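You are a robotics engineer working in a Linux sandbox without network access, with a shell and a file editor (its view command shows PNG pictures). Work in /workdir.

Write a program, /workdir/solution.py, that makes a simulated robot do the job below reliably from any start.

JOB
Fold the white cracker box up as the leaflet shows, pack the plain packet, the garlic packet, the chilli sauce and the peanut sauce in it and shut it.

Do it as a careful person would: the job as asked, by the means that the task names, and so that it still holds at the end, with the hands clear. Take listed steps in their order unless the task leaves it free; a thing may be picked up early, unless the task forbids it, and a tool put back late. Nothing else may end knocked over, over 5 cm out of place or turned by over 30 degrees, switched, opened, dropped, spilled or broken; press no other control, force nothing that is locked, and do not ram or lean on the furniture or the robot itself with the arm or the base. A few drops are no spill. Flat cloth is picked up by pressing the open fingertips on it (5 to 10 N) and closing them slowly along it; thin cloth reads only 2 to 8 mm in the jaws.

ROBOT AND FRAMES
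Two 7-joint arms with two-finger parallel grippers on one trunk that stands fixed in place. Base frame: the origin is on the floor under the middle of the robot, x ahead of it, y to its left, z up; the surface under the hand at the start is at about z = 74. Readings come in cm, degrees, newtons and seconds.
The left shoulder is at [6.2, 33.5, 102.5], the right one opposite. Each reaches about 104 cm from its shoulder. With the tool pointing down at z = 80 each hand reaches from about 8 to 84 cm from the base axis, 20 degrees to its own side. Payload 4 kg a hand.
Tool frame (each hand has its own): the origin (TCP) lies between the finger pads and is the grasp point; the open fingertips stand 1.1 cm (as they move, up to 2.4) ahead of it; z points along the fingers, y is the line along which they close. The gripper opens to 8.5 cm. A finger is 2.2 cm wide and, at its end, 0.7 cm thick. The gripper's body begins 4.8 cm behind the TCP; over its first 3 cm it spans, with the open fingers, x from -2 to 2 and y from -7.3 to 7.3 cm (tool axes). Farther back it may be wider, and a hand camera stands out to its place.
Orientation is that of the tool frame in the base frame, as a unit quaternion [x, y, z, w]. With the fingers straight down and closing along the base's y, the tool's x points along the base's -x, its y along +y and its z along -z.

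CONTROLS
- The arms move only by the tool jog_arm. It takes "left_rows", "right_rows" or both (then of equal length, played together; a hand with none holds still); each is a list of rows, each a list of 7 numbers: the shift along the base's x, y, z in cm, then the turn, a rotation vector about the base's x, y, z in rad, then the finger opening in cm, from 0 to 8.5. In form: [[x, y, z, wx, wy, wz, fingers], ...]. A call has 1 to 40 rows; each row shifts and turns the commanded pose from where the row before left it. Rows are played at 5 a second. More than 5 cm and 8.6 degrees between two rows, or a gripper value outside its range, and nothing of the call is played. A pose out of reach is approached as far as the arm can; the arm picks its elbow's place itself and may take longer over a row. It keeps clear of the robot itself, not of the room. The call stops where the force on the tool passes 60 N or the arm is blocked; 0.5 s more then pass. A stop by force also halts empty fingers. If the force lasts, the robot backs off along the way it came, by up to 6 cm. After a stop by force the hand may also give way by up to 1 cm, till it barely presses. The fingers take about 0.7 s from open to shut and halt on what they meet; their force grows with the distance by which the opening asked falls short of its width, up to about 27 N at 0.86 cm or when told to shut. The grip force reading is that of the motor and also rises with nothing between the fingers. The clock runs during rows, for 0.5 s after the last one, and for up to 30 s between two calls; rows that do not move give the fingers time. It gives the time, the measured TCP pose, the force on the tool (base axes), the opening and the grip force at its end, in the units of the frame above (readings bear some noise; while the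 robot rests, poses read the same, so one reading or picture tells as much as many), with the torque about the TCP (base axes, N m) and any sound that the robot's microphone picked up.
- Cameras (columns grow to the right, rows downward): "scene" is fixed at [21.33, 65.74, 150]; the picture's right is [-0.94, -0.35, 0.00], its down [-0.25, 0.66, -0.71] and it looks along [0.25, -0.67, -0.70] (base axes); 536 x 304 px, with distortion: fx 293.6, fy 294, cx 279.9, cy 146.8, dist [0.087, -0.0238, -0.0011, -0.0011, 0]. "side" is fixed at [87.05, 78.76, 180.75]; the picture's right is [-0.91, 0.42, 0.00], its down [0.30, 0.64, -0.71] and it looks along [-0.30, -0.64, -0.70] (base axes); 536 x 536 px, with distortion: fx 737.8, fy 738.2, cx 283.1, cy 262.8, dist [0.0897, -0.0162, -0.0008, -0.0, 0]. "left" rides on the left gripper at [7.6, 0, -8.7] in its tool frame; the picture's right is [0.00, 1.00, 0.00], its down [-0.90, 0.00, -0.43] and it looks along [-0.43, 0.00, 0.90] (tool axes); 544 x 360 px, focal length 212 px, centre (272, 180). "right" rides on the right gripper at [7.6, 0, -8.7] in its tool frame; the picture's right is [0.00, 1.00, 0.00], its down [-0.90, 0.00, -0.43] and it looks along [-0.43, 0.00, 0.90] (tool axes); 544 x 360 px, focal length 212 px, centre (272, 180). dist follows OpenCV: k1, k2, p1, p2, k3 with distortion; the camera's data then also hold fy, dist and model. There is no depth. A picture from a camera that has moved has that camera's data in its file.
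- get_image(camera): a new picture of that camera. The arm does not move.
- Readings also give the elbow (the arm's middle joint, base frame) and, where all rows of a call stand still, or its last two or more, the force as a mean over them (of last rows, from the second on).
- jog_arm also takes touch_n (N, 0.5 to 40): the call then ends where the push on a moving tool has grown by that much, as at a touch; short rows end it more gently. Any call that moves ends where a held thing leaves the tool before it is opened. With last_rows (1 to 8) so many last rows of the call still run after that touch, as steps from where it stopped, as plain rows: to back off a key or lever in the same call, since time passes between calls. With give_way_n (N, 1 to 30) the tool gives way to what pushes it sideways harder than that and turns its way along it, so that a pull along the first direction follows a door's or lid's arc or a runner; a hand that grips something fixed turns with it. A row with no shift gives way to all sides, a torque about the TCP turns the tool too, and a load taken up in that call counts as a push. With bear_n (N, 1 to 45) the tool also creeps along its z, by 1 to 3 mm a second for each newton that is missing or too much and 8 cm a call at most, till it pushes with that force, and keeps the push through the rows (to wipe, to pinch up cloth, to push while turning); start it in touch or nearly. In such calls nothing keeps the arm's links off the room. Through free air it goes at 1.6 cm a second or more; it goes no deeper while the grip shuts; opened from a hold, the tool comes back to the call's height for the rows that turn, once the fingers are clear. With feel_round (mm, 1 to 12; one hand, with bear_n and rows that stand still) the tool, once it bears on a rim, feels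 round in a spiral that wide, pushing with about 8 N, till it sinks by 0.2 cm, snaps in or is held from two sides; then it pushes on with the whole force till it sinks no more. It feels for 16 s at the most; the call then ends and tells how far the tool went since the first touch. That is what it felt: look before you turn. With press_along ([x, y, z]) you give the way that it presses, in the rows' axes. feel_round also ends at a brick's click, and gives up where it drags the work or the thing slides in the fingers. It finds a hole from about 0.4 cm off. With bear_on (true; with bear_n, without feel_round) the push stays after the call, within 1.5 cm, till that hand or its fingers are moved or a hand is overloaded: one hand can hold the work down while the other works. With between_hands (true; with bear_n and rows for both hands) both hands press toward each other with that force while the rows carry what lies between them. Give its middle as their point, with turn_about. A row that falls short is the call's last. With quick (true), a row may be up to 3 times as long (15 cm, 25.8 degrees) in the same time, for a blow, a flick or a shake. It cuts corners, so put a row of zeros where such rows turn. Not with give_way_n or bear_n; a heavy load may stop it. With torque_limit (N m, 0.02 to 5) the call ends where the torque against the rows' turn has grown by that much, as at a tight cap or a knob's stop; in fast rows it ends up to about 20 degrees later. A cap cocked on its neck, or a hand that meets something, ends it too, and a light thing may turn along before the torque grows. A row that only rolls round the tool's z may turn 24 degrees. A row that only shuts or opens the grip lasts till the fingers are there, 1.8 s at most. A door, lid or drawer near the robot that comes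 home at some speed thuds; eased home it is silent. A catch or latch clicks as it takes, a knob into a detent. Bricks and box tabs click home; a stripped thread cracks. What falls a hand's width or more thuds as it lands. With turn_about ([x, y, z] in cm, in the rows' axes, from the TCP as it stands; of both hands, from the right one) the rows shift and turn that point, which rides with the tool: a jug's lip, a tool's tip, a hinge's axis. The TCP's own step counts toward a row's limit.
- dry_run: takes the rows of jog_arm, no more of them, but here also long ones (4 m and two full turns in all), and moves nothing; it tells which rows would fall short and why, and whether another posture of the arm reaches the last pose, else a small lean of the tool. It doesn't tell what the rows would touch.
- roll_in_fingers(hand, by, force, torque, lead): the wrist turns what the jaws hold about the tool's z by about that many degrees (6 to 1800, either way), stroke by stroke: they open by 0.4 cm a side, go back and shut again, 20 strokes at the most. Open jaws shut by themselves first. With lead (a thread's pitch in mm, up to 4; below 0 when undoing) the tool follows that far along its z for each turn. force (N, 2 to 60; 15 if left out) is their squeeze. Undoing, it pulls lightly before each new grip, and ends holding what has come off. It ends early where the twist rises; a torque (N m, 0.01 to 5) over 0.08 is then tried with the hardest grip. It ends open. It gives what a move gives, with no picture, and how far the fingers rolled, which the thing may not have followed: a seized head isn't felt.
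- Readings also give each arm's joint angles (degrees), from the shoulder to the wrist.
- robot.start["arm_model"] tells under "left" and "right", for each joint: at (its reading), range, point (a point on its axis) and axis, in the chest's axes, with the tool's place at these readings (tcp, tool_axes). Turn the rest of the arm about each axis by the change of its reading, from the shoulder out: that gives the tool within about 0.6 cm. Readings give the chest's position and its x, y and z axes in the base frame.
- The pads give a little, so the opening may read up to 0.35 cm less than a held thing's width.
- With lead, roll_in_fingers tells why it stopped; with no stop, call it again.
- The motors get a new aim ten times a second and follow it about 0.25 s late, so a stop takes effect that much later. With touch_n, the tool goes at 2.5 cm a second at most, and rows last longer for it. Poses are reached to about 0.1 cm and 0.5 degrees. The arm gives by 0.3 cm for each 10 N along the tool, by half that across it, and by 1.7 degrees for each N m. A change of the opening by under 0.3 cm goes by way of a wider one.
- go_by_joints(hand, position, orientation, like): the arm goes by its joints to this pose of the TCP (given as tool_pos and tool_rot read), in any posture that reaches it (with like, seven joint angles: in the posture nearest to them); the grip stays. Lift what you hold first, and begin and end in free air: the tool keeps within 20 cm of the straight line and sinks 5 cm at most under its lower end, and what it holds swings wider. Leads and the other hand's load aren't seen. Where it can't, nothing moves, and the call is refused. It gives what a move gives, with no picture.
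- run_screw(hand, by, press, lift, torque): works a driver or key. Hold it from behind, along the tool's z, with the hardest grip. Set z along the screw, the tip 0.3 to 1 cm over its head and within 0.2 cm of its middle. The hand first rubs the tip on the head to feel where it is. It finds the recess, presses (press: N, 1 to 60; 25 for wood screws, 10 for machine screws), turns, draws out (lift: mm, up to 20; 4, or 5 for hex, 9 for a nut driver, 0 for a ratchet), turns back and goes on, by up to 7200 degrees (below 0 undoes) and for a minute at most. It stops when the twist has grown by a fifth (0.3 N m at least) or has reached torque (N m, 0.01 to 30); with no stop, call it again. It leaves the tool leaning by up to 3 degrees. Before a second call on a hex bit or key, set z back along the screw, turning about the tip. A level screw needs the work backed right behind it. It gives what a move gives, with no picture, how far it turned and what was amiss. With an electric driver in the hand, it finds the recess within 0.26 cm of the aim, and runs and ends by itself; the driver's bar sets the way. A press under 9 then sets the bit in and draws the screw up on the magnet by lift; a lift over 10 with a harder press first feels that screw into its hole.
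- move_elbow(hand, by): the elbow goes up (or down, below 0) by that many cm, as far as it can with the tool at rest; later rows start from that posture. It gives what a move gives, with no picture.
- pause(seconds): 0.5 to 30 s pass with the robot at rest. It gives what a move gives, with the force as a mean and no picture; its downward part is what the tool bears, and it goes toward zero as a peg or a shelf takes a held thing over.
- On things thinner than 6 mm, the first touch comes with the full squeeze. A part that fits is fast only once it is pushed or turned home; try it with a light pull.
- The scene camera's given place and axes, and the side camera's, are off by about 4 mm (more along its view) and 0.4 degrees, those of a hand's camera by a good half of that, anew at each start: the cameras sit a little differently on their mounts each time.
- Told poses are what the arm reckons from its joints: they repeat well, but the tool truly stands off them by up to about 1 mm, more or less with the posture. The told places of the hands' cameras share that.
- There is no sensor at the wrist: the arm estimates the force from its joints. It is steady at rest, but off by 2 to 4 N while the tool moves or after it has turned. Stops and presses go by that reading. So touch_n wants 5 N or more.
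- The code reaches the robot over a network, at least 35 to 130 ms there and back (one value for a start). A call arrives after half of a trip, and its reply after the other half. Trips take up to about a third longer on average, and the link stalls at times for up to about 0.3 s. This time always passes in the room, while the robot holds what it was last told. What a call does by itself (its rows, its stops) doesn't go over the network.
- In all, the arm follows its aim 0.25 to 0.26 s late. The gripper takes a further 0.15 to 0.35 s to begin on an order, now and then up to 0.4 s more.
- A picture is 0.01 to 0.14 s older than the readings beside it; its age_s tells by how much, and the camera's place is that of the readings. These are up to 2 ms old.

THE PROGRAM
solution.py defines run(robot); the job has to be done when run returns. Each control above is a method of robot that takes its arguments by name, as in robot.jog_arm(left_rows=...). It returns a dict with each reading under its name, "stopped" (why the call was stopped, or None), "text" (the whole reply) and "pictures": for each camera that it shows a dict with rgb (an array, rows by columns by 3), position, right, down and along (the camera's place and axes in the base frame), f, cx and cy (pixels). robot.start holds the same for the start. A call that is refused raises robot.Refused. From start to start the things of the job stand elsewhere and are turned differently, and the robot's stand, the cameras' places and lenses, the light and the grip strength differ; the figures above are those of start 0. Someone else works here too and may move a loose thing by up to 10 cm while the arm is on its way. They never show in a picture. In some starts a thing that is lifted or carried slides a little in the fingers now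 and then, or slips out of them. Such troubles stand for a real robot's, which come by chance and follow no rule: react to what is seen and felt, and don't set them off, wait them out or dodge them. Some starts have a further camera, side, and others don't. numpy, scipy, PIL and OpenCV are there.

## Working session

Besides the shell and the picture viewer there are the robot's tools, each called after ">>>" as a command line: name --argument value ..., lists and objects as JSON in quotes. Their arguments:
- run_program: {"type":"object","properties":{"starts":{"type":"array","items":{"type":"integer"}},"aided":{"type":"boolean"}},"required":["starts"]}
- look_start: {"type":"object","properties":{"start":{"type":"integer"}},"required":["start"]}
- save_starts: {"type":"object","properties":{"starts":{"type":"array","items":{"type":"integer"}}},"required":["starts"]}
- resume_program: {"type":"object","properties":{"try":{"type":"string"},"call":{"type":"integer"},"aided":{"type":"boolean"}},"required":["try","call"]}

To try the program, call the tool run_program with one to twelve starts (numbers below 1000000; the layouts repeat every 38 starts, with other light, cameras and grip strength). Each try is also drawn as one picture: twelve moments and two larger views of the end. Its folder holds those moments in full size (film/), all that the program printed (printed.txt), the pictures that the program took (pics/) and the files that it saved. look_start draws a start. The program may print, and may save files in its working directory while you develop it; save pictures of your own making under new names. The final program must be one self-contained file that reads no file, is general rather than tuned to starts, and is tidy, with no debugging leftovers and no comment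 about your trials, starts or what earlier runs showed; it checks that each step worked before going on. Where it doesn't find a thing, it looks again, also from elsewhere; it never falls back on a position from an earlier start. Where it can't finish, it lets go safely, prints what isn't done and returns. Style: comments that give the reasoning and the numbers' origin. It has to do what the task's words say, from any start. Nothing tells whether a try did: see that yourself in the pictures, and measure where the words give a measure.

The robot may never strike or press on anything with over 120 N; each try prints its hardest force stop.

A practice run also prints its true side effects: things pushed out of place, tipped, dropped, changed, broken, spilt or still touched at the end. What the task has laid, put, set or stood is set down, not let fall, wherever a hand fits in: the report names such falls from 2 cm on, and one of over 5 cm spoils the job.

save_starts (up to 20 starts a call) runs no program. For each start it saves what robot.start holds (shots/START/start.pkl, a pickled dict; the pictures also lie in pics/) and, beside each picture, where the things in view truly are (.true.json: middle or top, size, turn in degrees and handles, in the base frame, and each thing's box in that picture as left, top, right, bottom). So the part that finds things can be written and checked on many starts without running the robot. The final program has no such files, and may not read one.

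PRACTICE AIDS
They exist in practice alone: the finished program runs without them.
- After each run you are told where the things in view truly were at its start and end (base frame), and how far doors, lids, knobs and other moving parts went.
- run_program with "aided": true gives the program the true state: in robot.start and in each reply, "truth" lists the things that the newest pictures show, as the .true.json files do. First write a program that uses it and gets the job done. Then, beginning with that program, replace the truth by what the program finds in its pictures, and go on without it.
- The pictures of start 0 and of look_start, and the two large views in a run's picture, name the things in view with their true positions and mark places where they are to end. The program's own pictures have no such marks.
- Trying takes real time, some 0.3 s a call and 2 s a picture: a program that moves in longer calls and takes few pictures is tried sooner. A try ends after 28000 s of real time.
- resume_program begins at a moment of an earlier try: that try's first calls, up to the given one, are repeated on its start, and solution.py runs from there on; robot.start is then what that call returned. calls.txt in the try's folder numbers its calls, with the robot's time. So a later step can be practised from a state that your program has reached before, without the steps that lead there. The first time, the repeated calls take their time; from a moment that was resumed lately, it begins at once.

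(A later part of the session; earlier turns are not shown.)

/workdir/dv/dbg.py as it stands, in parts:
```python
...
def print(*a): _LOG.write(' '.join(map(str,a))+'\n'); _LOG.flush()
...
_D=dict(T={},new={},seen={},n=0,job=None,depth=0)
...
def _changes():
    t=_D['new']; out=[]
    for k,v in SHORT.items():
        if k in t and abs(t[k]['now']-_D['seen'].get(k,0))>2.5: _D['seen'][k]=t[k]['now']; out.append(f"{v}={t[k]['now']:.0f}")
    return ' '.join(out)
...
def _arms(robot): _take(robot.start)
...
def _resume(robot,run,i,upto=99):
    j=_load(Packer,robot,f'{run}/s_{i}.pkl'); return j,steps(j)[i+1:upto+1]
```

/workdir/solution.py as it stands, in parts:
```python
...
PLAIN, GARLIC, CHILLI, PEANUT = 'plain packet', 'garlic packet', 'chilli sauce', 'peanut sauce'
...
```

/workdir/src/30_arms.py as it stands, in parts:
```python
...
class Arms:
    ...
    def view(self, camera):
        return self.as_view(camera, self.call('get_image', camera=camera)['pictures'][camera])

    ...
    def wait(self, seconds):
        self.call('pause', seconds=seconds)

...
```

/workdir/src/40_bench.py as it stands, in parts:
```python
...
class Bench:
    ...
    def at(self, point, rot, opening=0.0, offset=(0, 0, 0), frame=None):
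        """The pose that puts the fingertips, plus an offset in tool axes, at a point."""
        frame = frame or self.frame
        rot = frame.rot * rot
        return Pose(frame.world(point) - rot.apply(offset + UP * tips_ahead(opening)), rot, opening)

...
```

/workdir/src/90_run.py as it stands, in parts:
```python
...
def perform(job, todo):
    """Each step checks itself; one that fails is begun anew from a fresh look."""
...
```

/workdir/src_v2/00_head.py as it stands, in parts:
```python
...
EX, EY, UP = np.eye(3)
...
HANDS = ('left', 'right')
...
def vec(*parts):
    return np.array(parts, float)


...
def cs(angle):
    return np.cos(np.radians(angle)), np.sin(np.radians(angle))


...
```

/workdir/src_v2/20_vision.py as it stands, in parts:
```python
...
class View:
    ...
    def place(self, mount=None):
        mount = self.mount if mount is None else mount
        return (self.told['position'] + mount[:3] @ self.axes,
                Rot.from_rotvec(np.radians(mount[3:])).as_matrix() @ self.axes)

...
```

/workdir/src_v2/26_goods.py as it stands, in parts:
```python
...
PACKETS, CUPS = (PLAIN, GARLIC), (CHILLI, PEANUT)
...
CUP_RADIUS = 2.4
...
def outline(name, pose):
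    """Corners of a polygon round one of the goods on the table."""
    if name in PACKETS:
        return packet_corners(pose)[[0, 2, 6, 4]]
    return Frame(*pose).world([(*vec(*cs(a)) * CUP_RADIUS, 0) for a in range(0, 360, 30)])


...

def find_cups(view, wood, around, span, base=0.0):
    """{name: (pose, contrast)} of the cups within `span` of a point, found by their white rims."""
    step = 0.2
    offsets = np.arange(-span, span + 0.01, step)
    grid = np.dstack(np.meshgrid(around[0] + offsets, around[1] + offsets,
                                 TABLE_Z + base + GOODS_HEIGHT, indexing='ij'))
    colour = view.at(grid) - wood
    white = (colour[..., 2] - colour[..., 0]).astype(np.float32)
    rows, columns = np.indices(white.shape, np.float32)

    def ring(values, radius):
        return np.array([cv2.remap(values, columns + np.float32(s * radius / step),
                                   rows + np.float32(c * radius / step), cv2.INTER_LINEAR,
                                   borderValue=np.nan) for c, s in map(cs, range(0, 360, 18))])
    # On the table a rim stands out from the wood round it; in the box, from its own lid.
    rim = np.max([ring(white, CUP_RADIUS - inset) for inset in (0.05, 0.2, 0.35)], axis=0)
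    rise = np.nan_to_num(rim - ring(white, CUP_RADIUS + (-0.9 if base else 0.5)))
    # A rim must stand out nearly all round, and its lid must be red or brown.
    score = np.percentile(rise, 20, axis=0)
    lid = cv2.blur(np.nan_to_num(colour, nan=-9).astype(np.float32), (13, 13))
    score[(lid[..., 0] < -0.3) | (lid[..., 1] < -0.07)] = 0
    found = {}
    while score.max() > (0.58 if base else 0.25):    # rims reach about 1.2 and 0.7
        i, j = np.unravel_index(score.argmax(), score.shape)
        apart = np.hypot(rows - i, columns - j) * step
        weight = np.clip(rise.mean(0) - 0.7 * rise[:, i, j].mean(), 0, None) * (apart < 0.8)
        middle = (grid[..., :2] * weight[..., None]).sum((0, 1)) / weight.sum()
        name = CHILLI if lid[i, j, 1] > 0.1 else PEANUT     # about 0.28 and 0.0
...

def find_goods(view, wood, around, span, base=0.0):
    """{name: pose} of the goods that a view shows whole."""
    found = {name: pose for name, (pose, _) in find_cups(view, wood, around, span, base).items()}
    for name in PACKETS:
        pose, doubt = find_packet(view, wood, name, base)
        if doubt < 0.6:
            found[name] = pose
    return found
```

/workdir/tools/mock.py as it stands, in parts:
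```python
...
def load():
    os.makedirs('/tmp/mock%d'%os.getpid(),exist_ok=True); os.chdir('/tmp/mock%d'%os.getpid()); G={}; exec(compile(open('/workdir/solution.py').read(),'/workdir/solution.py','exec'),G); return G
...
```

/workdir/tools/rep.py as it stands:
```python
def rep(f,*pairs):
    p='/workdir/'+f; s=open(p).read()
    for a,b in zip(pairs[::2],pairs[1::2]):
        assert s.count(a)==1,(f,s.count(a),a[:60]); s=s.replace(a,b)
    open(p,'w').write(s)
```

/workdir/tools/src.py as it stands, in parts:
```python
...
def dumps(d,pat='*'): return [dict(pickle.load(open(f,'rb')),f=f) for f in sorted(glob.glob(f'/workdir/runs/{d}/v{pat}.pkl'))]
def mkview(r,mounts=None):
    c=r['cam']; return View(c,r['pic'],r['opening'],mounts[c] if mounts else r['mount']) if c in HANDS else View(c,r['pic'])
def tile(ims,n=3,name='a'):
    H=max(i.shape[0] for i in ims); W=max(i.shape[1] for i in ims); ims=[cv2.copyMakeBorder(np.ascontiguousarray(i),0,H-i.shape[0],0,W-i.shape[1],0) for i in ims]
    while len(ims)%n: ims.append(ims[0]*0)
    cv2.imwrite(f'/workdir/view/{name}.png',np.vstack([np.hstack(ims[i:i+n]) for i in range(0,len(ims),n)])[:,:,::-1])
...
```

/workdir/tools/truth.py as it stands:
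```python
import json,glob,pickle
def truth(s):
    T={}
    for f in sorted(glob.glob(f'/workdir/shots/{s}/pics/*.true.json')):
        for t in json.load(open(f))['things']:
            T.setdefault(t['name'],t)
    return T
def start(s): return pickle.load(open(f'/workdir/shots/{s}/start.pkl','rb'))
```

View /workdir/view/a.png

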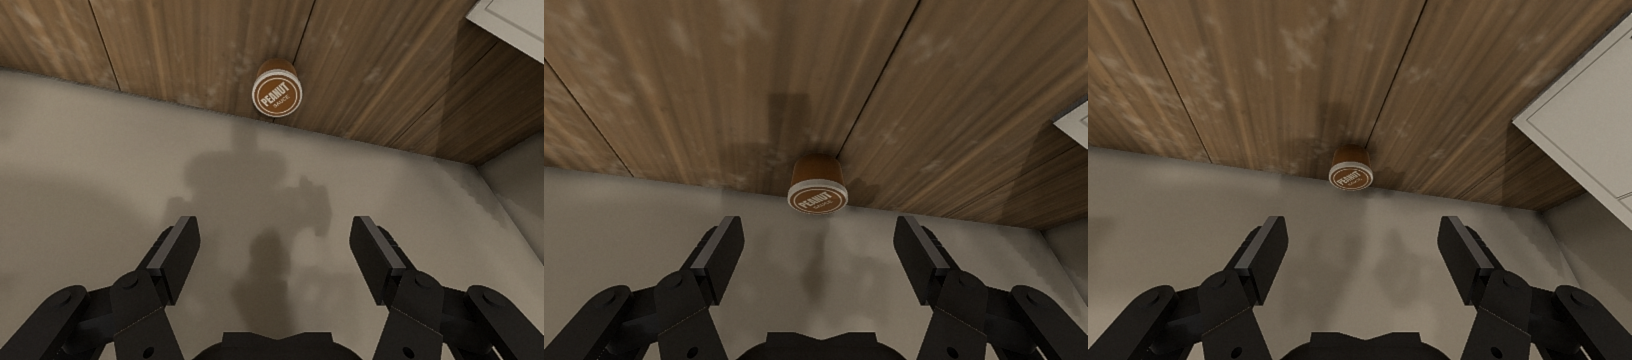

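```bash
cd /workdir; export OMP_NUM_THREADS=1 OPENBLAS_NUM_THREADS=1; head -30 tools/t11.py; echo ----; head -30 tools/t16.py; echo ---; head -30 tools/t17.py; ls runs | grep -c start; du -sh runs
```

```text
"""goods detection on run dumps"""
exec(open('/workdir/tools/src.py').read())
import os
from multiprocessing import Pool
def one(d):
    out=[]
    if not os.path.exists(f'/workdir/runs/{d}/s_0.pkl'): return out
    S=pickle.load(open(f'/workdir/runs/{d}/s_0.pkl','rb')); wood=S['table']['colour']['right']
    n14=pickle.load(open(f'/workdir/runs/{d}/s_14.pkl','rb'))['n'] if os.path.exists(f'/workdir/runs/{d}/s_14.pkl') else 9999
    for r in dumps(d,'*right'):
        k=int(r['f'].split('/v')[1][:3])
        if not(k>n14 or S['n']-1<=k<=S['n']) or r['opening']<8: continue
        v=mkview(r)
        for n in PACKETS+CUPS:
            if n not in r['truth']: continue
            t=r['truth'][n]; c=np.array(t['centre']); px=v.project(c+vec(0,0,1.7)); base=CARD*(c[2]>75.85)
            ring=v.at((outline(n,vec(*c[:2],t['yaw']))+UP*3.4)[None])
            if not np.isfinite(ring).all() or np.linalg.norm(v.place()[0]-c)>45: continue
            if n in CUPS: g=find_cups(v,wood,c+(3.03,2.07,0),10,base).get(n)
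            else:
                g=find_packet(v,wood,n,base); g=g if g[1]<0.6 else None
            out.append((n in CUPS,base>0,np.nan if g is None else np.linalg.norm(g[0][:2]-c[:2]),0 if g is None else g[1],d[4:]+'/'+str(k),n))
    return out
if __name__=='__main__':
    ds=[os.path.basename(d) for p in sys.argv[1:] for d in sorted(glob.glob(f'/workdir/runs/{p}*'))]
    R=sum(Pool(2).map(one,ds),[])
    for cup in(0,1):
        for inb in(0,1):
            e=np.array([r[2] for r in R if r[:2]==(cup,inb)]); s=np.array([r[3] for r in R if r[:2]==(cup,inb)])
            print('cup' if cup else 'packet','box' if inb else 'table',len(e),'missed',np.isnan(e).sum(),'err',np.nanpercentile(e,(50,95,100)),'score',np.percentile(s[s>0],(0,5,50)),[f'{r[4]}{r[5][:2]}:{r[2]:.1f}' for r in R if r[:2]==(cup,inb) and not r[2]<.7][:9])
----
"""box fit variants on dumps"""
exec(open('/workdir/tools/src.py').read())
import os,re
from multiprocessing import Pool
def tp(T):
    b=T.get('white cracker box')
    if not b: return None
    p={k:np.array(v['pivot'][:2]) for k,v in T.items() if 'pivot' in v}; yaw=b['yaw']
    for a,c,o in(('left side','right side',0),('front wall','back wall',90)):
        if a in p and c in p: d=p[c]-p[a]; yaw=np.clip(np.degrees(np.arctan2(d[1],d[0]))-o,b['yaw']-.5,b['yaw']+.5); break
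    return vec(*b['centre'][:2],yaw)
def one(d):
    out=[]; L=open(f'/workdir/runs/{d}/log.txt').read()
    for n in re.findall(r'(\d+) look',L):
        r=dumps(d,'%03d_*'%int(n))
        if not r or tp(r[0]['truth']) is None: continue
        r=r[0]; v=mkview(r); t=tp(r['truth'])
        a=fit_box([v],Frame(*r['frame']),r['angles'],r['springy']); b=fit_box([v],Frame(*r['frame']),r['angles'],r['springy'],reaches=(4,3,3))
        out.append((d[4:]+'/'+n,a[0].pose-t,b[0].pose-t,a[2:],b[2:]))
    return out
if __name__=='__main__':
    ds=[os.path.basename(d) for p in sys.argv[1:] for d in sorted(glob.glob(f'/workdir/runs/{p}*'))]
    R=sum(Pool(2).map(one,ds),[])
    A=np.abs([r[1] for r in R]); C=np.abs([r[2] if r[4][0]>r[3][0] else r[1] for r in R])
    print(len(R)); print(np.percentile(A,(50,90,99,100),axis=0).T); print(np.percentile(C,(50,90,99,100),axis=0).T)
    for r,c,a in zip(R,C,A):
        if (c>(.5,.55,1)).any() or (a>(.5,.55,1)).any(): print(r)
---
from src import *
import re,os,inspect,sys
SRC=open('/workdir/src/20_vision.py').read(); body=SRC[SRC.index('def crease_angle'):SRC.index('def ear_angle')]
exec(body.replace('def crease_angle','def c1').replace("card + 0.3 - warmth) / 0.15","card + 0.22 - warmth) / 0.12"))
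exec(body.replace('def crease_angle','def c2').replace("np.nanmedian(warmth[inside])","np.nanpercentile(warmth[inside], 20)"))
def c3(view,frame,angles,wood,name):
    if name!='lid': return 0
    tried,rises=np.arange(60,95,1.0),[]
    for angle in tried:
        top=card_faces(frame,{**angles,'lid':angle})['lid'][0]
        edge=np.linspace(top[1],top[2],20)[10:]
        inside,outside=view.at(edge+np.multiply.outer((-0.35,0.25),unit(top[2]-top[3]))[:,None])[...,0]
        rises.append(np.median(np.nan_to_num(outside-inside)))
    R.setdefault('rise',[]).append([max(rises)*100,100*max(np.array(rises)[tried>=88])])
    return tried[np.argmax(rises)]
M={'LS':(('side',-1),'left side'),'RS':(('side',1),'right side'),'FW':('front','front wall'),'BW':('back','back wall'),'LID':('lid','lid'),'LW':(('wing',-1),'left lid wing'),'RW':(('wing',1),'right lid wing'),'FL':('flap','lid flap')}
R={}
for d in sorted(glob.glob('/workdir/runs/0[67]?_start*')):
    if not os.path.exists(d+'/log.txt'): continue
    s0=d+'/s_0.pkl'
    if not os.path.exists(s0): 
        c=glob.glob('/workdir/runs/07*_'+d.split('_')[-1]+'/s_0.pkl')
        if not c: continue
        s0=c[0]
    if d[14:17]<'065': continue
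    t=Table(); vars(t).update(pickle.load(open(s0,'rb'))['table']); t.frame=Frame(*t.frame)
    for n,k in re.findall(r'(\d+) look . .* ([A-Z]+)~',open(d+'/log.txt').read()):
        if k!='LID' and d[14:17]!='077': continue
        r=dumps(os.path.basename(d),'%03d_*'%int(n))[0]; v=mkview(r); nm,tn=M[k]
        if tn not in r['T']: continue
167
13G	runs
```

```bash
cd /workdir; export OMP_NUM_THREADS=1 OPENBLAS_NUM_THREADS=1; cp src/26_goods.py /tmp/26_old.py
cat > /tmp/e.py <<'E'
import sys; sys.path.insert(0,'/workdir/tools')
from rep import rep
rep('src/26_goods.py',
"""    # On the table a rim stands out from the wood round it; in the box, from its own lid.
    rim = np.max([ring(white, CUP_RADIUS - inset) for inset in (0.05, 0.2, 0.35)], axis=0)
    rise = np.nan_to_num(rim - ring(white, CUP_RADIUS + (-0.9 if base else 0.5)))
    # A rim must stand out nearly all round, and its lid must be red or brown.
    score = np.percentile(rise, 20, axis=0)
""","""    # A rim stands out from the wood round it; against the box or the wall, from its own lid.
    rim = np.max([ring(white, CUP_RADIUS - inset) for inset in (0.05, 0.2, 0.35)], axis=0)
    ground = ring(white, CUP_RADIUS + 0.5)
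    pale = ground > 0.45
    rise = np.nan_to_num(rim - np.where(pale | bool(base), ring(white, CUP_RADIUS - 0.9), ground))
    # It must do so nearly all round, and its lid must be red or brown. The leaflet's drawings
    # have a pale ground all round.
    score = np.percentile(rise, 20, axis=0) * (bool(base) | (pale.mean(0) < 0.65))
""")
E
python3 /tmp/e.py
cat > tools/t19.py <<'E'
"""cups: old against new, misses and false finds"""
from src import *
import os
from multiprocessing import Pool
s=open('/tmp/26_old.py').read(); exec(s[s.index('def find_cups'):s.index('def find_goods')].replace('def find_cups','def old_cups'))
def one(d):
    out=[]; p=f'/workdir/runs/{d}/s_0.pkl'
    if not os.path.exists(p): p=f'/workdir/runs/{d}/s_1.pkl'
    if not os.path.exists(p): return out
    S=pickle.load(open(p,'rb'))
    for r in dumps(d,'*'):
        if r['cam'] not in HANDS or r['opening']<8 or r['cam'] not in S['table']['colour']: continue
        v=mkview(r); wood=S['table']['colour'][r['cam']]; eye=v.place()[0]; k=r['f'].split('/v')[1][:3]
        T={n:np.array(r['T'][n]['centre']) for n in CUPS if n in r['T']}
        on={n:c for n,c in T.items() if c[2]<75.85}
        near=[c for c in on.values() if np.linalg.norm(c-eye)<30]
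        if int(k)<25: a,span=eye,34
        elif near: a,span=near[0],14
        else: continue
        for i,f in enumerate((old_cups,find_cups)):
            g=f(v,wood,a,span)
            for n in CUPS:
                vis=n in on and n in r['truth'] and np.abs(on[n]-a)[:2].max()<span-4 and np.isfinite(v.at((outline(n,vec(*on[n][:2],0))+UP*3.4)[None])).all()
                e=np.linalg.norm(g[n][0][:2]-T[n][:2]) if n in g and n in T else np.nan
                if vis or n in g: out.append((i,vis,e,f'{d}/{k}{n[0]}'))
    return out
if __name__=='__main__':
    ds=[os.path.basename(d) for p in sys.argv[1:] for d in sorted(glob.glob(f'/workdir/runs/{p}*'))]
    R=sum(Pool(2).map(one,ds),[])
    for i in(0,1):
        Q=[r for r in R if r[0]==i]; e=np.array([r[2] for r in Q if r[1]])
        print(len(e),'missed',[r[3] for r in Q if r[1] and np.isnan(r[2])],'err',np.nanpercentile(e,(50,95,99)),'false',[(r[3],round(r[2],1)) for r in Q if r[2]>1])
E
cd tools; time python3 t19.py 086 077 076 075 074 073 072
```

```text
142 missed ['086_start1/363p', '086_start1/365p', '086_start1/384p', '086_start1/386p', '086_start1/405p', '086_start1/407p', '077_start380/291p', '077_start738/281c', '077_start779/334p'] err [0.18 0.35 0.49] false []
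142 missed ['086_start1/363p', '086_start1/365p', '086_start1/384p', '086_start1/386p', '086_start1/405p', '086_start1/407p', '077_start380/291p', '077_start738/281c', '077_start779/334p'] err [0.17 0.35 0.48] false [('077_start578/008p', np.float64(73.8)), ('077_start578/011p', np.float64(89.8))]
real	0m15.076s
user	0m24.164s
sys	0m1.878s
```

```bash
cd /workdir; export OMP_NUM_THREADS=1 OPENBLAS_NUM_THREADS=1; cd tools; cat > t12.py <<'E'
from src import *
ims=[]
for run,k,n in (('086_start1','363',PEANUT),('086_start1','365',PEANUT),('077_start380','291',PEANUT),('077_start738','281',CHILLI),('077_start779','334',PEANUT)):
    d=dumps(run,k+'*')[0]; v=mkview(d); S=pickle.load(open(f'/workdir/runs/{run}/s_1.pkl','rb')); wood=S['table']['colour'][d['cam']]
    c=np.array(d['T'][n]['centre']); o=np.arange(-4,4,0.03)
    g=np.dstack(np.meshgrid(c[0]+o,c[1]+o,77.4,indexing='ij')); col=v.at(g)-wood; w=np.nan_to_num(col[...,2]-col[...,0])
    im=np.dstack([np.clip(w*90+100,0,255)]*3).astype(np.uint8); cv2.circle(im,(133,133),80,(255,0,0),1); ims.append(im)
    if run[:3]=='086':
      for r in(1.5,2.05,2.2,2.35,2.9):
        col=v.at(np.array([[(c[0]+r*cs(a)[0],c[1]+r*cs(a)[1],77.4) for a in range(0,360,18)]]))[0]-wood; print(r,(col[:,2]-col[:,0]).round(1))
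      print('lid',np.nanmean((v.at(g)-wood)[90:176,90:176],(0,1)))
tile(ims,5)
E
python3 t12.py
```

```text
1.5 [-1.  -0.9 -0.9 -1.  -0.9 -0.6 -0.4 -0.3 -0.4 -0.5 -0.8 -1.  -1.1 -1.1 -0.3  0.5 -0.1 -1.  -0.5 -1. ]
2.05 [-0.  -0.  -0.4 -0.6 -0.   0.6  0.5  0.4  0.4  0.3  0.2 -0.2 -0.6 -0.5  0.   0.1 -0.1 -0.2 -0.4 -0.2]
2.2 [-0.1 -0.2 -0.1  0.2  0.7  0.9  0.7  0.6  0.5  0.6  0.6  0.6  0.3 -0.4 -0.7 -0.2 -0.  -0.  -0.1 -0.1]
2.35 [-0.1  0.2  0.4  0.1 -0.2  0.7  0.5  0.4  0.4  0.5  0.7  0.7  0.7  0.6  0.3 -0.1 -0.1 -0.1 -0.2 -0. ]
2.9 [ 0.4  0.4  0.  -1.  -0.9 -0.8 -0.7 -0.6  0.1  0.2  0.  -0.7 -1.   0.1  0.3  0.3  0.2  0.1  0.1  0.1]
lid [ 0.13 -0.01 -0.2 ]
1.5 [-1.  -1.  -1.  -0.9 -0.8 -0.8 -0.7 -0.1 -0.8 -0.8 -0.9 -1.  -1.1 -1.1  0.1  0.6 -0.  -1.  -0.6 -1. ]
2.05 [-0.  -0.1 -0.3 -0.3  0.2  0.3  0.3  0.2  0.1  0.   0.1 -0.1 -0.3 -0.4 -0.1  0.1  0.  -0.   0.1  0. ]
2.2 [ 0.  -0.   0.1  0.4  0.8  0.8  0.7  0.6  0.5  0.5  0.5  0.5  0.3  0.  -0.1 -0.1  0.   0.1 -0.  -0. ]
2.35 [ 0.   0.1  0.1  0.2  0.4  0.7  0.6  0.5  0.5  0.6  0.7  0.7  0.7  0.6  0.4  0.2  0.2  0.2 -0.  -0. ]
2.9 [-0.3 -0.3 -1.  -0.8 -0.8 -0.4 -0.6 -0.5 -0.1  0.1 -0.2 -0.8 -0.8 -0.9  0.1  0.3  0.3  0.2  0.  -0. ]
lid [ 0.15 -0.01 -0.15]
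```

View /workdir/view/a.png

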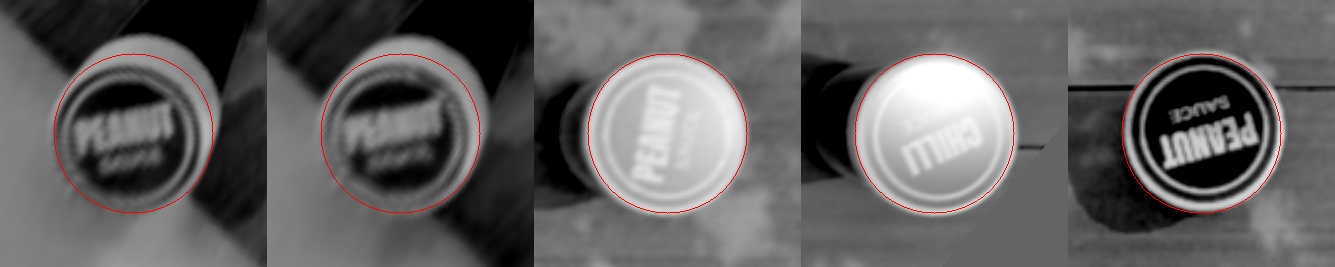

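```bash
cd /workdir; export OMP_NUM_THREADS=1 OPENBLAS_NUM_THREADS=1; cp /tmp/26_old.py src/26_goods.py
cat > /tmp/e.py <<'E'
s=open('/workdir/src/26_goods.py').read()
a=s.index("    # On the table a rim stands out"); b=s.index("def find_goods")
s=s[:a]+'''    rim = np.max([ring(white, CUP_RADIUS - inset) for inset in (0.05, 0.2, 0.35)], axis=0)
    lid = cv2.blur(np.nan_to_num(colour, nan=-9).astype(np.float32), (13, 13))
    # A rim is about 0.7 whiter than the wood round it. In front of the box or the wall it stands
    # out only from its own lid, by about 1.2; from afar, the leaflet's drawings would do so too.
    close = np.linalg.norm(view.place()[0][:2] - around[:2]) < span + 5 < 20
    found = {}
    for beside, least in [(0.5, 0.25)] * (not base) + [(-0.9, 0.58)] * bool(base or close):
        rise = np.nan_to_num(rim - ring(white, CUP_RADIUS + beside))
        # It must stand out nearly all round, and its lid must be red or brown.
        score = np.percentile(rise, 20, axis=0)
        score[(lid[..., 0] < -0.3) | (lid[..., 1] < -0.07)] = 0
        while score.max() > least:
            i, j = np.unravel_index(score.argmax(), score.shape)
            apart = np.hypot(rows - i, columns - j) * step
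            weight = np.clip(rise.mean(0) - 0.7 * rise[:, i, j].mean(), 0, None) * (apart < 0.8)
            middle = (grid[..., :2] * weight[..., None]).sum((0, 1)) / weight.sum()
            name = CHILLI if lid[i, j, 1] > 0.1 else PEANUT     # about 0.28 and 0.0
            found.setdefault(name, (vec(*middle, 0), score[i, j]))
            score[apart < 2 * CUP_RADIUS - 0.4] = 0
    return found


'''+s[b:]
s=s.replace("    close = np.linalg.norm(view.place()[0][:2] - around[:2]) < span + 5 < 20\n","    close = span < 20\n")
open('/workdir/src/26_goods.py','w').write(s)
E
python3 /tmp/e.py; cd tools; time python3 t19.py 086 077 076 075 074 073 072 071 070
```

```text
142 missed ['086_start1/363p', '086_start1/365p', '086_start1/384p', '086_start1/386p', '086_start1/405p', '086_start1/407p', '077_start380/291p', '077_start738/281c', '077_start779/334p'] err [0.18 0.35 0.49] false []
142 missed ['077_start380/291p', '077_start738/281c', '077_start779/334p'] err [0.17 0.35 0.48] false [('077_start380/293c', np.float64(4.7)), ('077_start459/300c', np.float64(4.3)), ('077_start578/307c', np.float64(4.5)), ('077_start738/281p', np.float64(17.9))]
real	0m11.460s
user	0m20.441s
sys	0m1.461s
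```

```bash
cd /workdir; export OMP_NUM_THREADS=1 OPENBLAS_NUM_THREADS=1
cat > /tmp/e.py <<'E'
import sys; sys.path.insert(0,'/workdir/tools')
from rep import rep
rep('src/26_goods.py',
"""    # A rim is about 0.7 whiter than the wood round it. In front of the box or the wall it stands
    # out only from its own lid, by about 1.2; from afar, the leaflet's drawings would do so too.
    close = span < 20
    found = {}
    for beside, least in [(0.5, 0.25)] * (not base) + [(-0.9, 0.58)] * bool(base or close):
""","""    # A rim is about 0.7 whiter than the wood round it. In front of the box or the wall it stands
    # out only from its own lid, by about 1.2; as print may too, that counts only where expected.
    expected = bool(base) | (np.linalg.norm(grid[..., :2] - around[:2], axis=2) < 1.5)
    found = {}
    for beside, least, where in ((0.5, 0.25, not base), (-0.9, 0.58, expected)):
""","score = np.percentile(rise, 20, axis=0)","score = np.percentile(rise, 20, axis=0) * where")
E
python3 /tmp/e.py; cd tools; python3 t19.py 086 077; cd ..; cat > dv/e1.py <<'E'
def run(robot):
    _arms(robot); j,st=_resume(robot,'086_start1',19,22); _D['n']=358
    globals()['ATTEMPTS']=3
    perform(j,st); j.arms.wait(20); j.arms.view('right'); print(_changes())
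E
./build e1.py; sed -n '356,360p' runs/086_start1/calls.txt | cut -c1-100
```

```text
134 missed ['086_start1/363p', '086_start1/365p', '086_start1/384p', '086_start1/386p', '086_start1/405p', '086_start1/407p', '077_start380/291p', '077_start738/281c', '077_start779/334p'] err [0.17 0.35 0.49] false []
134 missed ['077_start380/291p', '077_start738/281c', '077_start779/334p'] err [0.16 0.33 0.49] false []
356 824.0 s jog_arm
357 825.5 s jog_arm
358 825.5 s get_image
359 836.4 s go_by_joints
360 837.2 s jog_arm
```

>>> resume_program --try "086_start1" --call 358 --aided true

```text
start 1: the program ran to its end; ended at 950 s after 46 calls; force stops 0; side effects: none; picture: runs/087_start1/film.png
truly, at the start (base frame, cm): white cracker box middle [53.1, 47.2, 74.1], turned 47.0 degrees; plain packet middle [59.7, 15.2, 75.7], turned 112.0 degrees; white cracker box inside top [53.0, 47.3, 74.3], turned 47.0 degrees; garlic packet middle [66.6, 23.0, 75.7], turned 159.0 degrees; chilli sauce middle [75.0, 29.6, 75.7], turned 59.0 degrees; peanut sauce middle [86.5, 25.0, 75.7], turned 102.0 degrees; white cracker box back wall middle [45.4, 54.5, 74.1], turned to -0.0 degrees (shut 90.0, open 0.0); white cracker box right back ear middle [53.7, 63.2, 74.1], turned to 0.0 degrees (shut 90.0, open 0.0); white cracker box lid middle [38.1, 61.4, 74.1], turned to 0.0 degrees (shut 90.0, open 0.0); white cracker box right lid wing middle [45.5, 69.6, 74.1], turned to 0.0 degrees (shut 90.0, open 0.0); white cracker box right side middle [61.4, 56.0, 74.1], turned to 0.0 degrees (shut 90.0, open 0.0); white cracker box left back ear middle [37.2, 45.7, 74.1], turned to 0.0 degrees (shut 90.0, open 0.0); white cracker box left lid wing middle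 [30.3, 53.6, 74.1], turned to 0.0 degrees (shut 90.0, open 0.0); white cracker box lid flap middle [31.1, 68.0, 74.1], turned to 0.0 degrees (shut 90.0, open 0.0); white cracker box left side middle [44.8, 38.4, 74.1], turned to 0.0 degrees (shut 90.0, open 0.0); white cracker box front wall middle [60.8, 39.9, 74.1], turned to -0.0 degrees (shut 90.0, open 0.0)
truly, at the end (base frame, cm): white cracker box middle [45.5, 32.8, 74.1], turned -12.0 degrees; plain packet middle [43.7, 37.4, 76.0], turned 167.0 degrees; white cracker box inside top [45.6, 33.0, 74.3], turned -12.0 degrees; garlic packet middle [42.6, 30.6, 76.0], turned 168.0 degrees; chilli sauce middle [51.4, 35.3, 76.0], turned 62.0 degrees; peanut sauce middle [49.9, 28.9, 76.0], turned 121.0 degrees; white cracker box left front ear middle [37.3, 26.6, 76.5], turned to 89.6 degrees (shut 90.0, open 0.0); white cracker box left lid wing middle [36.9, 35.1, 77.1], turned to 99.1 degrees (shut 90.0, open 0.0); white cracker box wall top middle [43.9, 25.2, 78.9], turned to 94.1 degrees (shut 90.0, open 0.0); white cracker box left side middle [36.1, 34.9, 76.6], turned to 90.1 degrees (shut 90.0, open 0.0); white cracker box lid flap middle [44.0, 26.0, 76.9], turned to 86.7 degrees (shut 90.0, open 0.0); white cracker box front wall middle [43.8, 24.8, 76.6], turned to 89.4 degrees (shut 90.0, open 0.0); white cracker box inner wall middle [43.9, 25.5, 76.5], turned to 85.1 degrees (shut 90.0, open 0.0); white cracker box lid middle [45.7, 33.5, 78.9], turned to 92.9 degrees (shut 90.0, open 0.0); white cracker box back wall middle [47.3, 40.9, 76.6], turned to 87.4 degrees (shut 90.0, open 0.0); white cracker box left back ear middle [40.4, 42.0, 76.5], turned to 89.4 degrees (shut 90.0, open 0.0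)
truly, parts that move: white cracker box back wall turns from 90 (shut) to 0 (open) degrees: -0 at the start, -0.6 to 90.5 on the way, 87.4 at the end; white cracker box right back ear turns from 90 (shut) to 0 (open) degrees: 0 at the start, -78.8 to 153 on the way, 89.4 at the end; white cracker box lid turns from 90 (shut) to 0 (open) degrees: 0 at the start, -7.7 to 92.9 on the way, 92.9 at the end; white cracker box right lid wing turns from 90 (shut) to 0 (open) degrees: 0 at the start, 0 to 172 on the way, 101 at the end; white cracker box right side turns from 90 (shut) to 0 (open) degrees: 0 at the start, 0 to 161.2 on the way, 90.1 at the end; white cracker box left back ear turns from 90 (shut) to 0 (open) degrees: 0 at the start, -78.9 to 149.4 on the way, 89.4 at the end; white cracker box left lid wing turns from 90 (shut) to 0 (open) degrees: 0 at the start, 0 to 172 on the way, 99.1 at the end; white cracker box lid flap turns from 90 (shut) to 0 (open) degrees: 0 at the start, -9.7 to 140.6 on the way, 86.7 at the end
```

```bash
cd /workdir; grep -v "changed by as much\|TEXT.*left the tool" runs/087_start1/log.txt | cut -c1-170
```

```text
358 plan_grip peanut sauce 150.0,30.0,0.0,0.0,7.0 way 180 LS=90 RS=90 LFE=90 RFE=90 LBE=87 RBE=89 FW=89 WT=94 IW=85 BW=29
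361 notice pe err(-0.1,0.0) true in box(41.7,1.0,1.7) RW=101
363 notice pe err(0.1,-0.1) true in box(41.7,1.0,1.7) 
366 pick g=4.69 42N 
367 carry g=4.69 pe? 
370 set_down e(0.1,-0.3,0.4) 
374 look l e(0.0,-0.2,0.2) 92/121  
374 == 20 pack t=863 e(0.0,-0.2,0.2) 
374 == 21 check_goods t=863 e(0.0,-0.2,0.2) 
379 look r e(0.2,-0.1,0.0) 57/88  LW=99 FL=82
385 pin r(0.0,-8.2,5.0) F(1,0,24) 
402 look r e(0.2,0.1,0.4) 72/88 LID~92 BW=87 LID=93 FL=87
402 == 22 shut t=928 e(0.2,0.1,0.4) 
The box is folded, packed and shut.
```

```bash
cd /workdir; rm -rf src_v3; cp -r src src_v3; cat src/20_vision.py; awk 'length>100{print FILENAME":"FNR": "length}' src/*.py
```

```text
# ---------------------------------------------------------------------------------------
# Seeing. Ratios of the colour channels do not change in shadow: log(R/B) is about 0.6
# higher on the wooden table than on the white card, whatever the light's cast.
# ---------------------------------------------------------------------------------------

# Where the open or shut fingers can be in a hand camera's picture (columns, rows).
OWN_FINGERS = np.array([[(0, 360), (0, 275), (120, 250), (160, 200), (200, 205), (195, 300),
                         (349, 300), (344, 205), (384, 200), (424, 250), (544, 275), (544, 360)],
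                        [(0, 360), (0, 330), (130, 285), (215, 250), (245, 205), (260, 205),
                         (284, 205), (299, 205), (329, 250), (414, 285), (544, 330), (544, 360)]])
BLEED = 0.5         # pixels by which bright card seems to reach beyond its edge
MAP_STEP = 0.5      # cell size of the views from above
MAP_X, MAP_Y = np.meshgrid(np.arange(10, 110, MAP_STEP), np.arange(-70, 100, MAP_STEP),
                           indexing='ij')
MAP = np.dstack([MAP_X, MAP_Y, np.full_like(MAP_X, TABLE_Z)])


class View:
    """A picture with its camera. `mount` corrects a hand camera's told place."""

    def __init__(self, camera, picture, opening=0.0, mount=None):
        self.camera, self.told = camera, picture
        self.hand = hand = camera if camera in HANDS else None
        self.mount = np.zeros(6) if mount is None else mount
        self.axes = np.array([picture['right'], picture['down'], picture['along']], float)
        self.focal = vec(picture['f'], picture.get('fy') or picture['f'])
        self.centre = vec(picture['cx'], picture['cy'])
        log = np.log(cv2.GaussianBlur(picture['rgb'].astype(np.float32), (0, 0), 0.7) + 4)
        # Channels: warmth, redness (green against the mean of red and blue), brightness.
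        self.colour = np.dstack([log[..., 0] - log[..., 2],
                                 (log[..., 0] + log[..., 2]) / 2 - log[..., 1], log.mean(2)])
        if hand:
            own = np.zeros(log.shape[:2], np.uint8)
            cv2.fillPoly(own, list(OWN_FINGERS[slice(1, 2) if opening < 1 else slice(0, 1)]), 1)
            if 1 <= opening < 8:
                own[200:] = 1
            self.colour[own > 0] = np.nan

    def place(self, mount=None):
        mount = self.mount if mount is None else mount
        return (self.told['position'] + mount[:3] @ self.axes,
                Rot.from_rotvec(np.radians(mount[3:])).as_matrix() @ self.axes)

    def project(self, points, mount=None):
        eye, axes = self.place(mount)
        local = (points - eye) @ axes.T
        depth = np.where(local[..., 2] > 1, local[..., 2], np.nan)
        x, y = local[..., 0] / depth, local[..., 1] / depth
        if self.told.get('dist') is not None:
            k1, k2, p1, p2, k3 = self.told['dist']
            r = x * x + y * y
            r = np.where(r < 2.2, r, np.nan)    # farther out the lens formula folds back
            gain = 1 + k1 * r + k2 * r ** 2 + k3 * r ** 3
            x, y = (x * gain + 2 * p1 * x * y + p2 * (r + 2 * x * x),
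                    y * gain + p1 * (r + 2 * y * y) + 2 * p2 * x * y)
        return np.stack([x, y], -1) * self.focal + self.centre

    def rays(self, pixels):
        """The directions in which a hand camera sees the pixels."""
        flat = (pixels - self.centre) / self.focal
        return np.concatenate([flat, np.ones_like(flat[..., :1])], -1) @ self.place()[1]

    def sample(self, pixels):
        """Colours at a two-dimensional array of pixels; NaN where nothing is seen."""
        at = np.nan_to_num(pixels - 0.25, nan=-9).astype(np.float32)
        return cv2.remap(self.colour, at[..., 0], at[..., 1], cv2.INTER_LINEAR,
                         borderValue=(np.nan,) * 3)

    def at(self, points):
        return self.sample(self.project(points))


def paint(polygons):
    """Mask on the map's grid of polygons given in the base frame."""
    mask = np.zeros(MAP_X.shape, np.uint8)
    for polygon in polygons:
        cells = (polygon[:, :2] - MAP[0, 0, :2]) / MAP_STEP
        cv2.fillConvexPoly(mask, np.round(cells[:, ::-1] * 16).astype(np.int32), 1, shift=4)
    return mask


def footprint(frame, angles):
    return paint(faces[1] for faces in card_faces(frame, angles).values())


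def behind(eye, points, height=TABLE_Z):
    """Where the rays from the eye through the points meet a level plane."""
    return eye + (points - eye) * ((height - eye[2]) / (points - eye)[..., 2])[..., None]


def grown(mask, by):
    size = 2 * int(round(by / MAP_STEP)) + 1
    return cv2.dilate(mask, cv2.getStructuringElement(cv2.MORPH_ELLIPSE, (size, size)))


def search_box(view, frame, angles, turns, within):
    """Rough pose of the box so far round `frame`, and how well it matches (0 to 1).

    Tries the headings `turns` off that of `frame`, with the outline that the box shows there.
    """
    warmth = view.at(MAP + UP * CARD)[::2, ::2, 0]
    known = np.isfinite(warmth)
    if known.sum() < 500:
        return frame, 0.0
    low, high = np.percentile(warmth[known], (12, 85))
    pale = np.nan_to_num(np.clip(2.5 * ((low + high) / 2 - warmth) / (high - low), -1, 1))
    reach, best = 37, (frame, 0.0)  # the blank with its border lies within 37 of the origin
    pale = np.pad(pale.astype(np.float32), reach)
    middle, eye = np.array(MAP_X.shape) // 4, view.place()[0]
    shift = MAP[2 * middle[0], 2 * middle[1]] - frame.origin
    for yaw in frame.yaw + turns:
        faces = card_faces(Frame(*frame.origin[:2], yaw), angles)
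        inside = paint(behind(eye, both[1], TABLE_Z + CARD) + shift for both in faces.values())
        border = grown(inside, 2.5) - inside
        # Card inside and wood all round weigh the same, so a white wall scores nothing.
        pattern = cv2.blur(inside / inside.sum() - border / border.sum(), (2, 2))[::2, ::2] * 2
        pattern = pattern[middle[0] - reach:middle[0] + reach + 1,
                          middle[1] - reach:middle[1] + reach + 1]
        score = cv2.matchTemplate(pale, pattern.astype(np.float32), cv2.TM_CCORR)
        score[np.linalg.norm(MAP[::2, ::2] - frame.origin, axis=2) > within] = 0
        i, j = np.unravel_index(score.argmax(), score.shape)
        if score[i, j] > best[1]:
            best = Frame(*MAP[2 * i, 2 * j, :2], wrap(yaw)), float(score[i, j])
    return best


def silhouette(view, faces):
    mask = np.zeros(view.colour.shape[:2], np.uint8)
    for both in faces.values():
        corners = view.project(both.reshape(-1, 3))
        if np.isfinite(corners).all():
            hull = cv2.convexHull(np.round(corners.clip(-5000, 5000) * 16).astype(np.int32))
            cv2.fillConvexPoly(mask, hull, 1, shift=4)
    return mask


def crease_angle(view, frame, angles, wood, name):
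    """The angle of one crease at which the box covers most card and least wood in a view.

    Pale pixels count as card only where they join the box and the map `wood` says that wood lies
    behind them: the leaflet is as pale.
    """
    eye, rays = view.place()[0], view.rays(np.indices(view.colour.shape[1::-1]).T)
    cells = (behind(eye, eye + rays)[..., :2] - MAP[0, 0, :2]).astype(np.float32) / MAP_STEP
    backed = cv2.remap(wood.astype(np.uint8), cells[..., 1], cells[..., 0], cv2.INTER_NEAREST)
    warmth, light = view.colour[..., 0], view.colour[..., 2]
    inside = silhouette(view, card_faces(frame, angles)) > 0
    # Print and shade make much of the card warmer, and worn patches of the table come close to that.
    card, bright = np.nanpercentile(warmth[inside], 20), np.nanpercentile(light[inside], 75)
    pale = np.nan_to_num(np.clip((card + 0.3 - warmth) / 0.15, -2, 1))
    parts = cv2.connectedComponents((inside | (pale > 0)).astype(np.uint8), connectivity=4)[1]
    other_hand = light < bright - 1.3
    pale[(pale > 0) & (other_hand | (backed == 0) | (parts != parts[inside].max(initial=0)))] = 0
    tried = np.arange(0, 131, 4.0)
    score = np.array([pale[silhouette(view, card_faces(frame, {**angles, name: t})) > 0].sum()
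                      for t in tried])
    # Of angles that look alike, the expected one is taken.
    return tried[(score - 0.5 * np.abs(tried - angles.get(name, 0))).argmax()]


def ear_angle(view, frame, angles, name):
    """The angle of an ear that stands in, by its brown upper edge over the white card; or None."""
    tried, ridges = np.arange(50, 121, 1.5), []
    for angle in tried:
        back, front = card_faces(frame, {**angles, name: angle})[name]
        edge = np.linspace(*(back + front)[1:3] / 2, 14)[3:]
        across = np.multiply.outer((-1.6, 0, 1.6), front[0] - back[0])
        before, on, after = view.at(edge + across[:, None])[..., 0]
        # Up to half of the edge may have wood behind it.
        ridges.append(np.percentile(np.nan_to_num(on - np.maximum(before, after)), 70))
    return tried[np.argmax(ridges)] if max(ridges) > 0.05 else None


def _rim_samples():
    """Points about 0.7 apart on every panel's outline, as weights of its corners."""
    weights = {}
    for name, (_, _, _, outline) in PANELS.items():
        corners, eye = np.array(outline), np.eye(len(outline))
        at, along = [], []
        for a in range(len(corners)):
            b = (a + 1) % len(corners)
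            count = int(np.linalg.norm(corners[b] - corners[a]) / 0.7)
            for t in (np.arange(count) + 1) / (count + 1):
                at.append(eye[a] * (1 - t) + eye[b] * t)
                along.append((eye[b] - eye[a]) / np.linalg.norm(corners[b] - corners[a]))
        weights[name] = np.array(at), np.array(along)
    return weights


RIM = _rim_samples()
RIM_PANEL = [name for name, (at, _) in RIM.items() for _ in at]


def _on_crease(name):
    """Which rim samples of a panel lie on its own crease or on that of a panel hanging on it."""
    points = RIM[name][0] @ np.array(PANELS[name][3])
    creases = [(crease, outward) for other, (parent, crease, outward, _) in PANELS.items()
               if name in (other, parent) and crease is not None]
    return np.any([np.abs((points - crease[:2]) @ outward[:2]) < 0.1 for crease, outward in creases]
                  + [np.zeros(len(points), bool)], axis=0)


RIM_CUT = ~np.concatenate([_on_crease(name) for name in PANELS])


def rim_points(faces):
    return np.concatenate([RIM[name][0] @ both for name, both in faces.items()], axis=1)


def behind_card(eye, points, faces):
    """Which of the rays from the eye through the points meet the card."""
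    rays, hit = points - eye, np.zeros(len(points), bool)
    for both in faces.values():
        for face in both:
            sides = rays @ np.cross(face - eye, np.roll(face, -1, 0) - eye).T
            hit |= (sides > 0).all(1) | (sides < 0).all(1)
    return hit


def skyline(view, faces):
    """The rim samples that bound the box in a view: index, face, pixel, outward normal."""
    eye, _ = view.place()
    points = rim_points(faces)
    along = np.concatenate([RIM[name][1] @ both[0] for name, both in faces.items()])
    middles = np.array([faces[name].mean((0, 1)) for name in RIM_PANEL])
    out = np.cross(points[0] - eye, along)
    out *= (np.sign(((points[0] - middles) * out).sum(1)) / np.linalg.norm(out, axis=1))[:, None]
    thick = (points[1] - points[0]) / CARD
    outer = ((thick * out).sum(1) > 0).astype(int)
    # A cut edge is as brown as the wood, so where it is in sight the white ends before it.
    across = points[0] - middles
    across -= along * (across * along).sum(1)[:, None]
    across -= thick * (across * thick).sum(1)[:, None]
    brown = RIM_CUT & (((eye - points[0]) * across).sum(1) > 0)
    face, index = np.where(brown, 1 - outer, outer), np.arange(len(outer))
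    strips = view.project(points.mean(0)[brown])
    points, outmost = points[face, index], points[outer, index]
    pixels = view.project(points)
    tangent = view.project(points + along * 0.1) - pixels
    normal = tangent[:, ::-1] * (1, -1) / np.linalg.norm(tangent, axis=1)[:, None]
    normal *= np.sign(((view.project(points + out * 0.1) - pixels) * normal).sum(1))[:, None]
    keep = np.isfinite(normal).all(1)
    keep &= brown | ~(np.linalg.norm(pixels[:, None] - strips, axis=2) < 4).any(1)
    for beyond in (0.08, 0.6):
        keep &= ~behind_card(eye, outmost + out * beyond, faces)
    return index[keep], face[keep], pixels[keep], normal[keep]


def card_edges(view, faces, reach):
    """Where card gives way to wood within `reach` pixels of the expected skyline."""
    index, face, pixels, normal = skyline(view, faces)
    if not len(index):
        return index, face, pixels, normal, np.zeros(0, bool), np.zeros(0, bool)
    steps = np.arange(-reach - 3, reach + 3.1, 0.5)
    colour = view.sample(pixels[:, None] + steps[:, None] * normal[:, None])
    warmth, light = colour[..., 0], colour[..., 2]
    count = len(steps) - 12

    def band(values, start):
        return sum(values[:, start + k:start + k + count] for k in range(6)) / 6
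    rise = band(warmth, 7) - band(warmth, 0)
    seen = np.isfinite(rise[:, count // 2])
    # The other hand is as colourless as card, but much darker than the wood beside it.
    rise = np.where(band(light, 0) > band(light, 7) - 0.45, np.nan_to_num(rise), 0)
    best = np.clip((rise - 0.004 * np.abs(steps[6:-6])).argmax(1), 1, count - 2)
    rows = np.arange(len(best))
    before, peak, after = (rise[rows, best + k] for k in (-1, 0, 1))
    found = (peak > 0.2) & (peak >= before) & (peak >= after)
    offset = steps[best + 6] + 0.25 * (before - after) / np.minimum(before - 2 * peak + after, -1e-6)
    return index, face, pixels + offset[:, None] * normal, normal, found, seen


def fit_box(views, frame, angles, loose=(), calibrate=False, reaches=(12, 6, 3, 3)):
    """Fit the box's outline to views of one moment.

    `loose` names crease angles to measure as well; with `calibrate` the mounts of the hand
    cameras are corrected in place. Gives frame, angles and the numbers of rim samples that
    were matched and that were in view.
    """
    loose, angles = list(loose), dict(angles)
    mounts = {v.hand: v.mount for v in views if v.hand} if calibrate else {}
    start = np.r_[frame.pose, BLEED, [angles.get(n, 0.0) for n in loose], *mounts.values()]
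    prior = np.r_[start[:4 + len(loose)], np.zeros(6 * len(mounts))]
    # Spreads: pose, bleed (pixels), angles, and mounts as the job gives them (0.25, 0.25).
    spread = np.r_[3, 3, 8, 0.3, [8] * len(loose), [0.25] * 6 * len(mounts)]

    def unpack(p):
        angles.update(zip(loose, p[4:]))
        return (card_faces(Frame(*p[:3]), angles),
                dict(zip(mounts, p[4 + len(loose):].reshape(-1, 6))))

    def misses(p):
        faces, trial = unpack(p)
        points = rim_points(faces)
        return [((view.project(points[face, index], trial.get(view.hand)) - pixels) * normal)
                .sum(1) + p[3] for view, (index, face, pixels, normal, _, _) in zip(views, edges)]

    def residuals(p):
        # Stray edges count less and less. Neighbouring samples share most of their error, so
        # each is given no more weight than that of a reading good to 3 pixels.
        miss = np.concatenate([np.nan_to_num(m[e[4]]) for m, e in zip(misses(p), edges)])
        soft = reach / 5
        return np.r_[np.sign(miss) * soft * np.sqrt(np.log1p((miss / soft) ** 2)) / 3,
                     (p - prior) / spread]

    p = start
    for reach in reaches:
        edges = [card_edges(view, unpack(p)[0], reach) for view in views]
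        p = least_squares(residuals, p, x_scale=spread, max_nfev=12).x
        for hand, mount in unpack(p)[1].items():
            mounts[hand][:] = mount
    matched = sum((e[4] & (np.abs(m) < 1.5)).sum() for m, e in zip(misses(p), edges))
    return Frame(*p[:3]), angles, matched, sum(e[5].sum() for e in edges)
src/20_vision.py:148: 101
src/20_vision.py:269: 101
src/30_arms.py:66: 101
src/40_bench.py:71: 108
src/40_bench.py:189: 101
src/40_bench.py:198: 102
src/50_fold.py:162: 101
src/50_fold.py:245: 102
src/50_fold.py:282: 102
src/50_fold.py:313: 101
src/50_fold.py:337: 102
src/60_pack.py:19: 109
src/60_pack.py:117: 104
src/60_pack.py:161: 101
src/60_pack.py:167: 102
src/60_pack.py:169: 105
src/60_pack.py:193: 102
```

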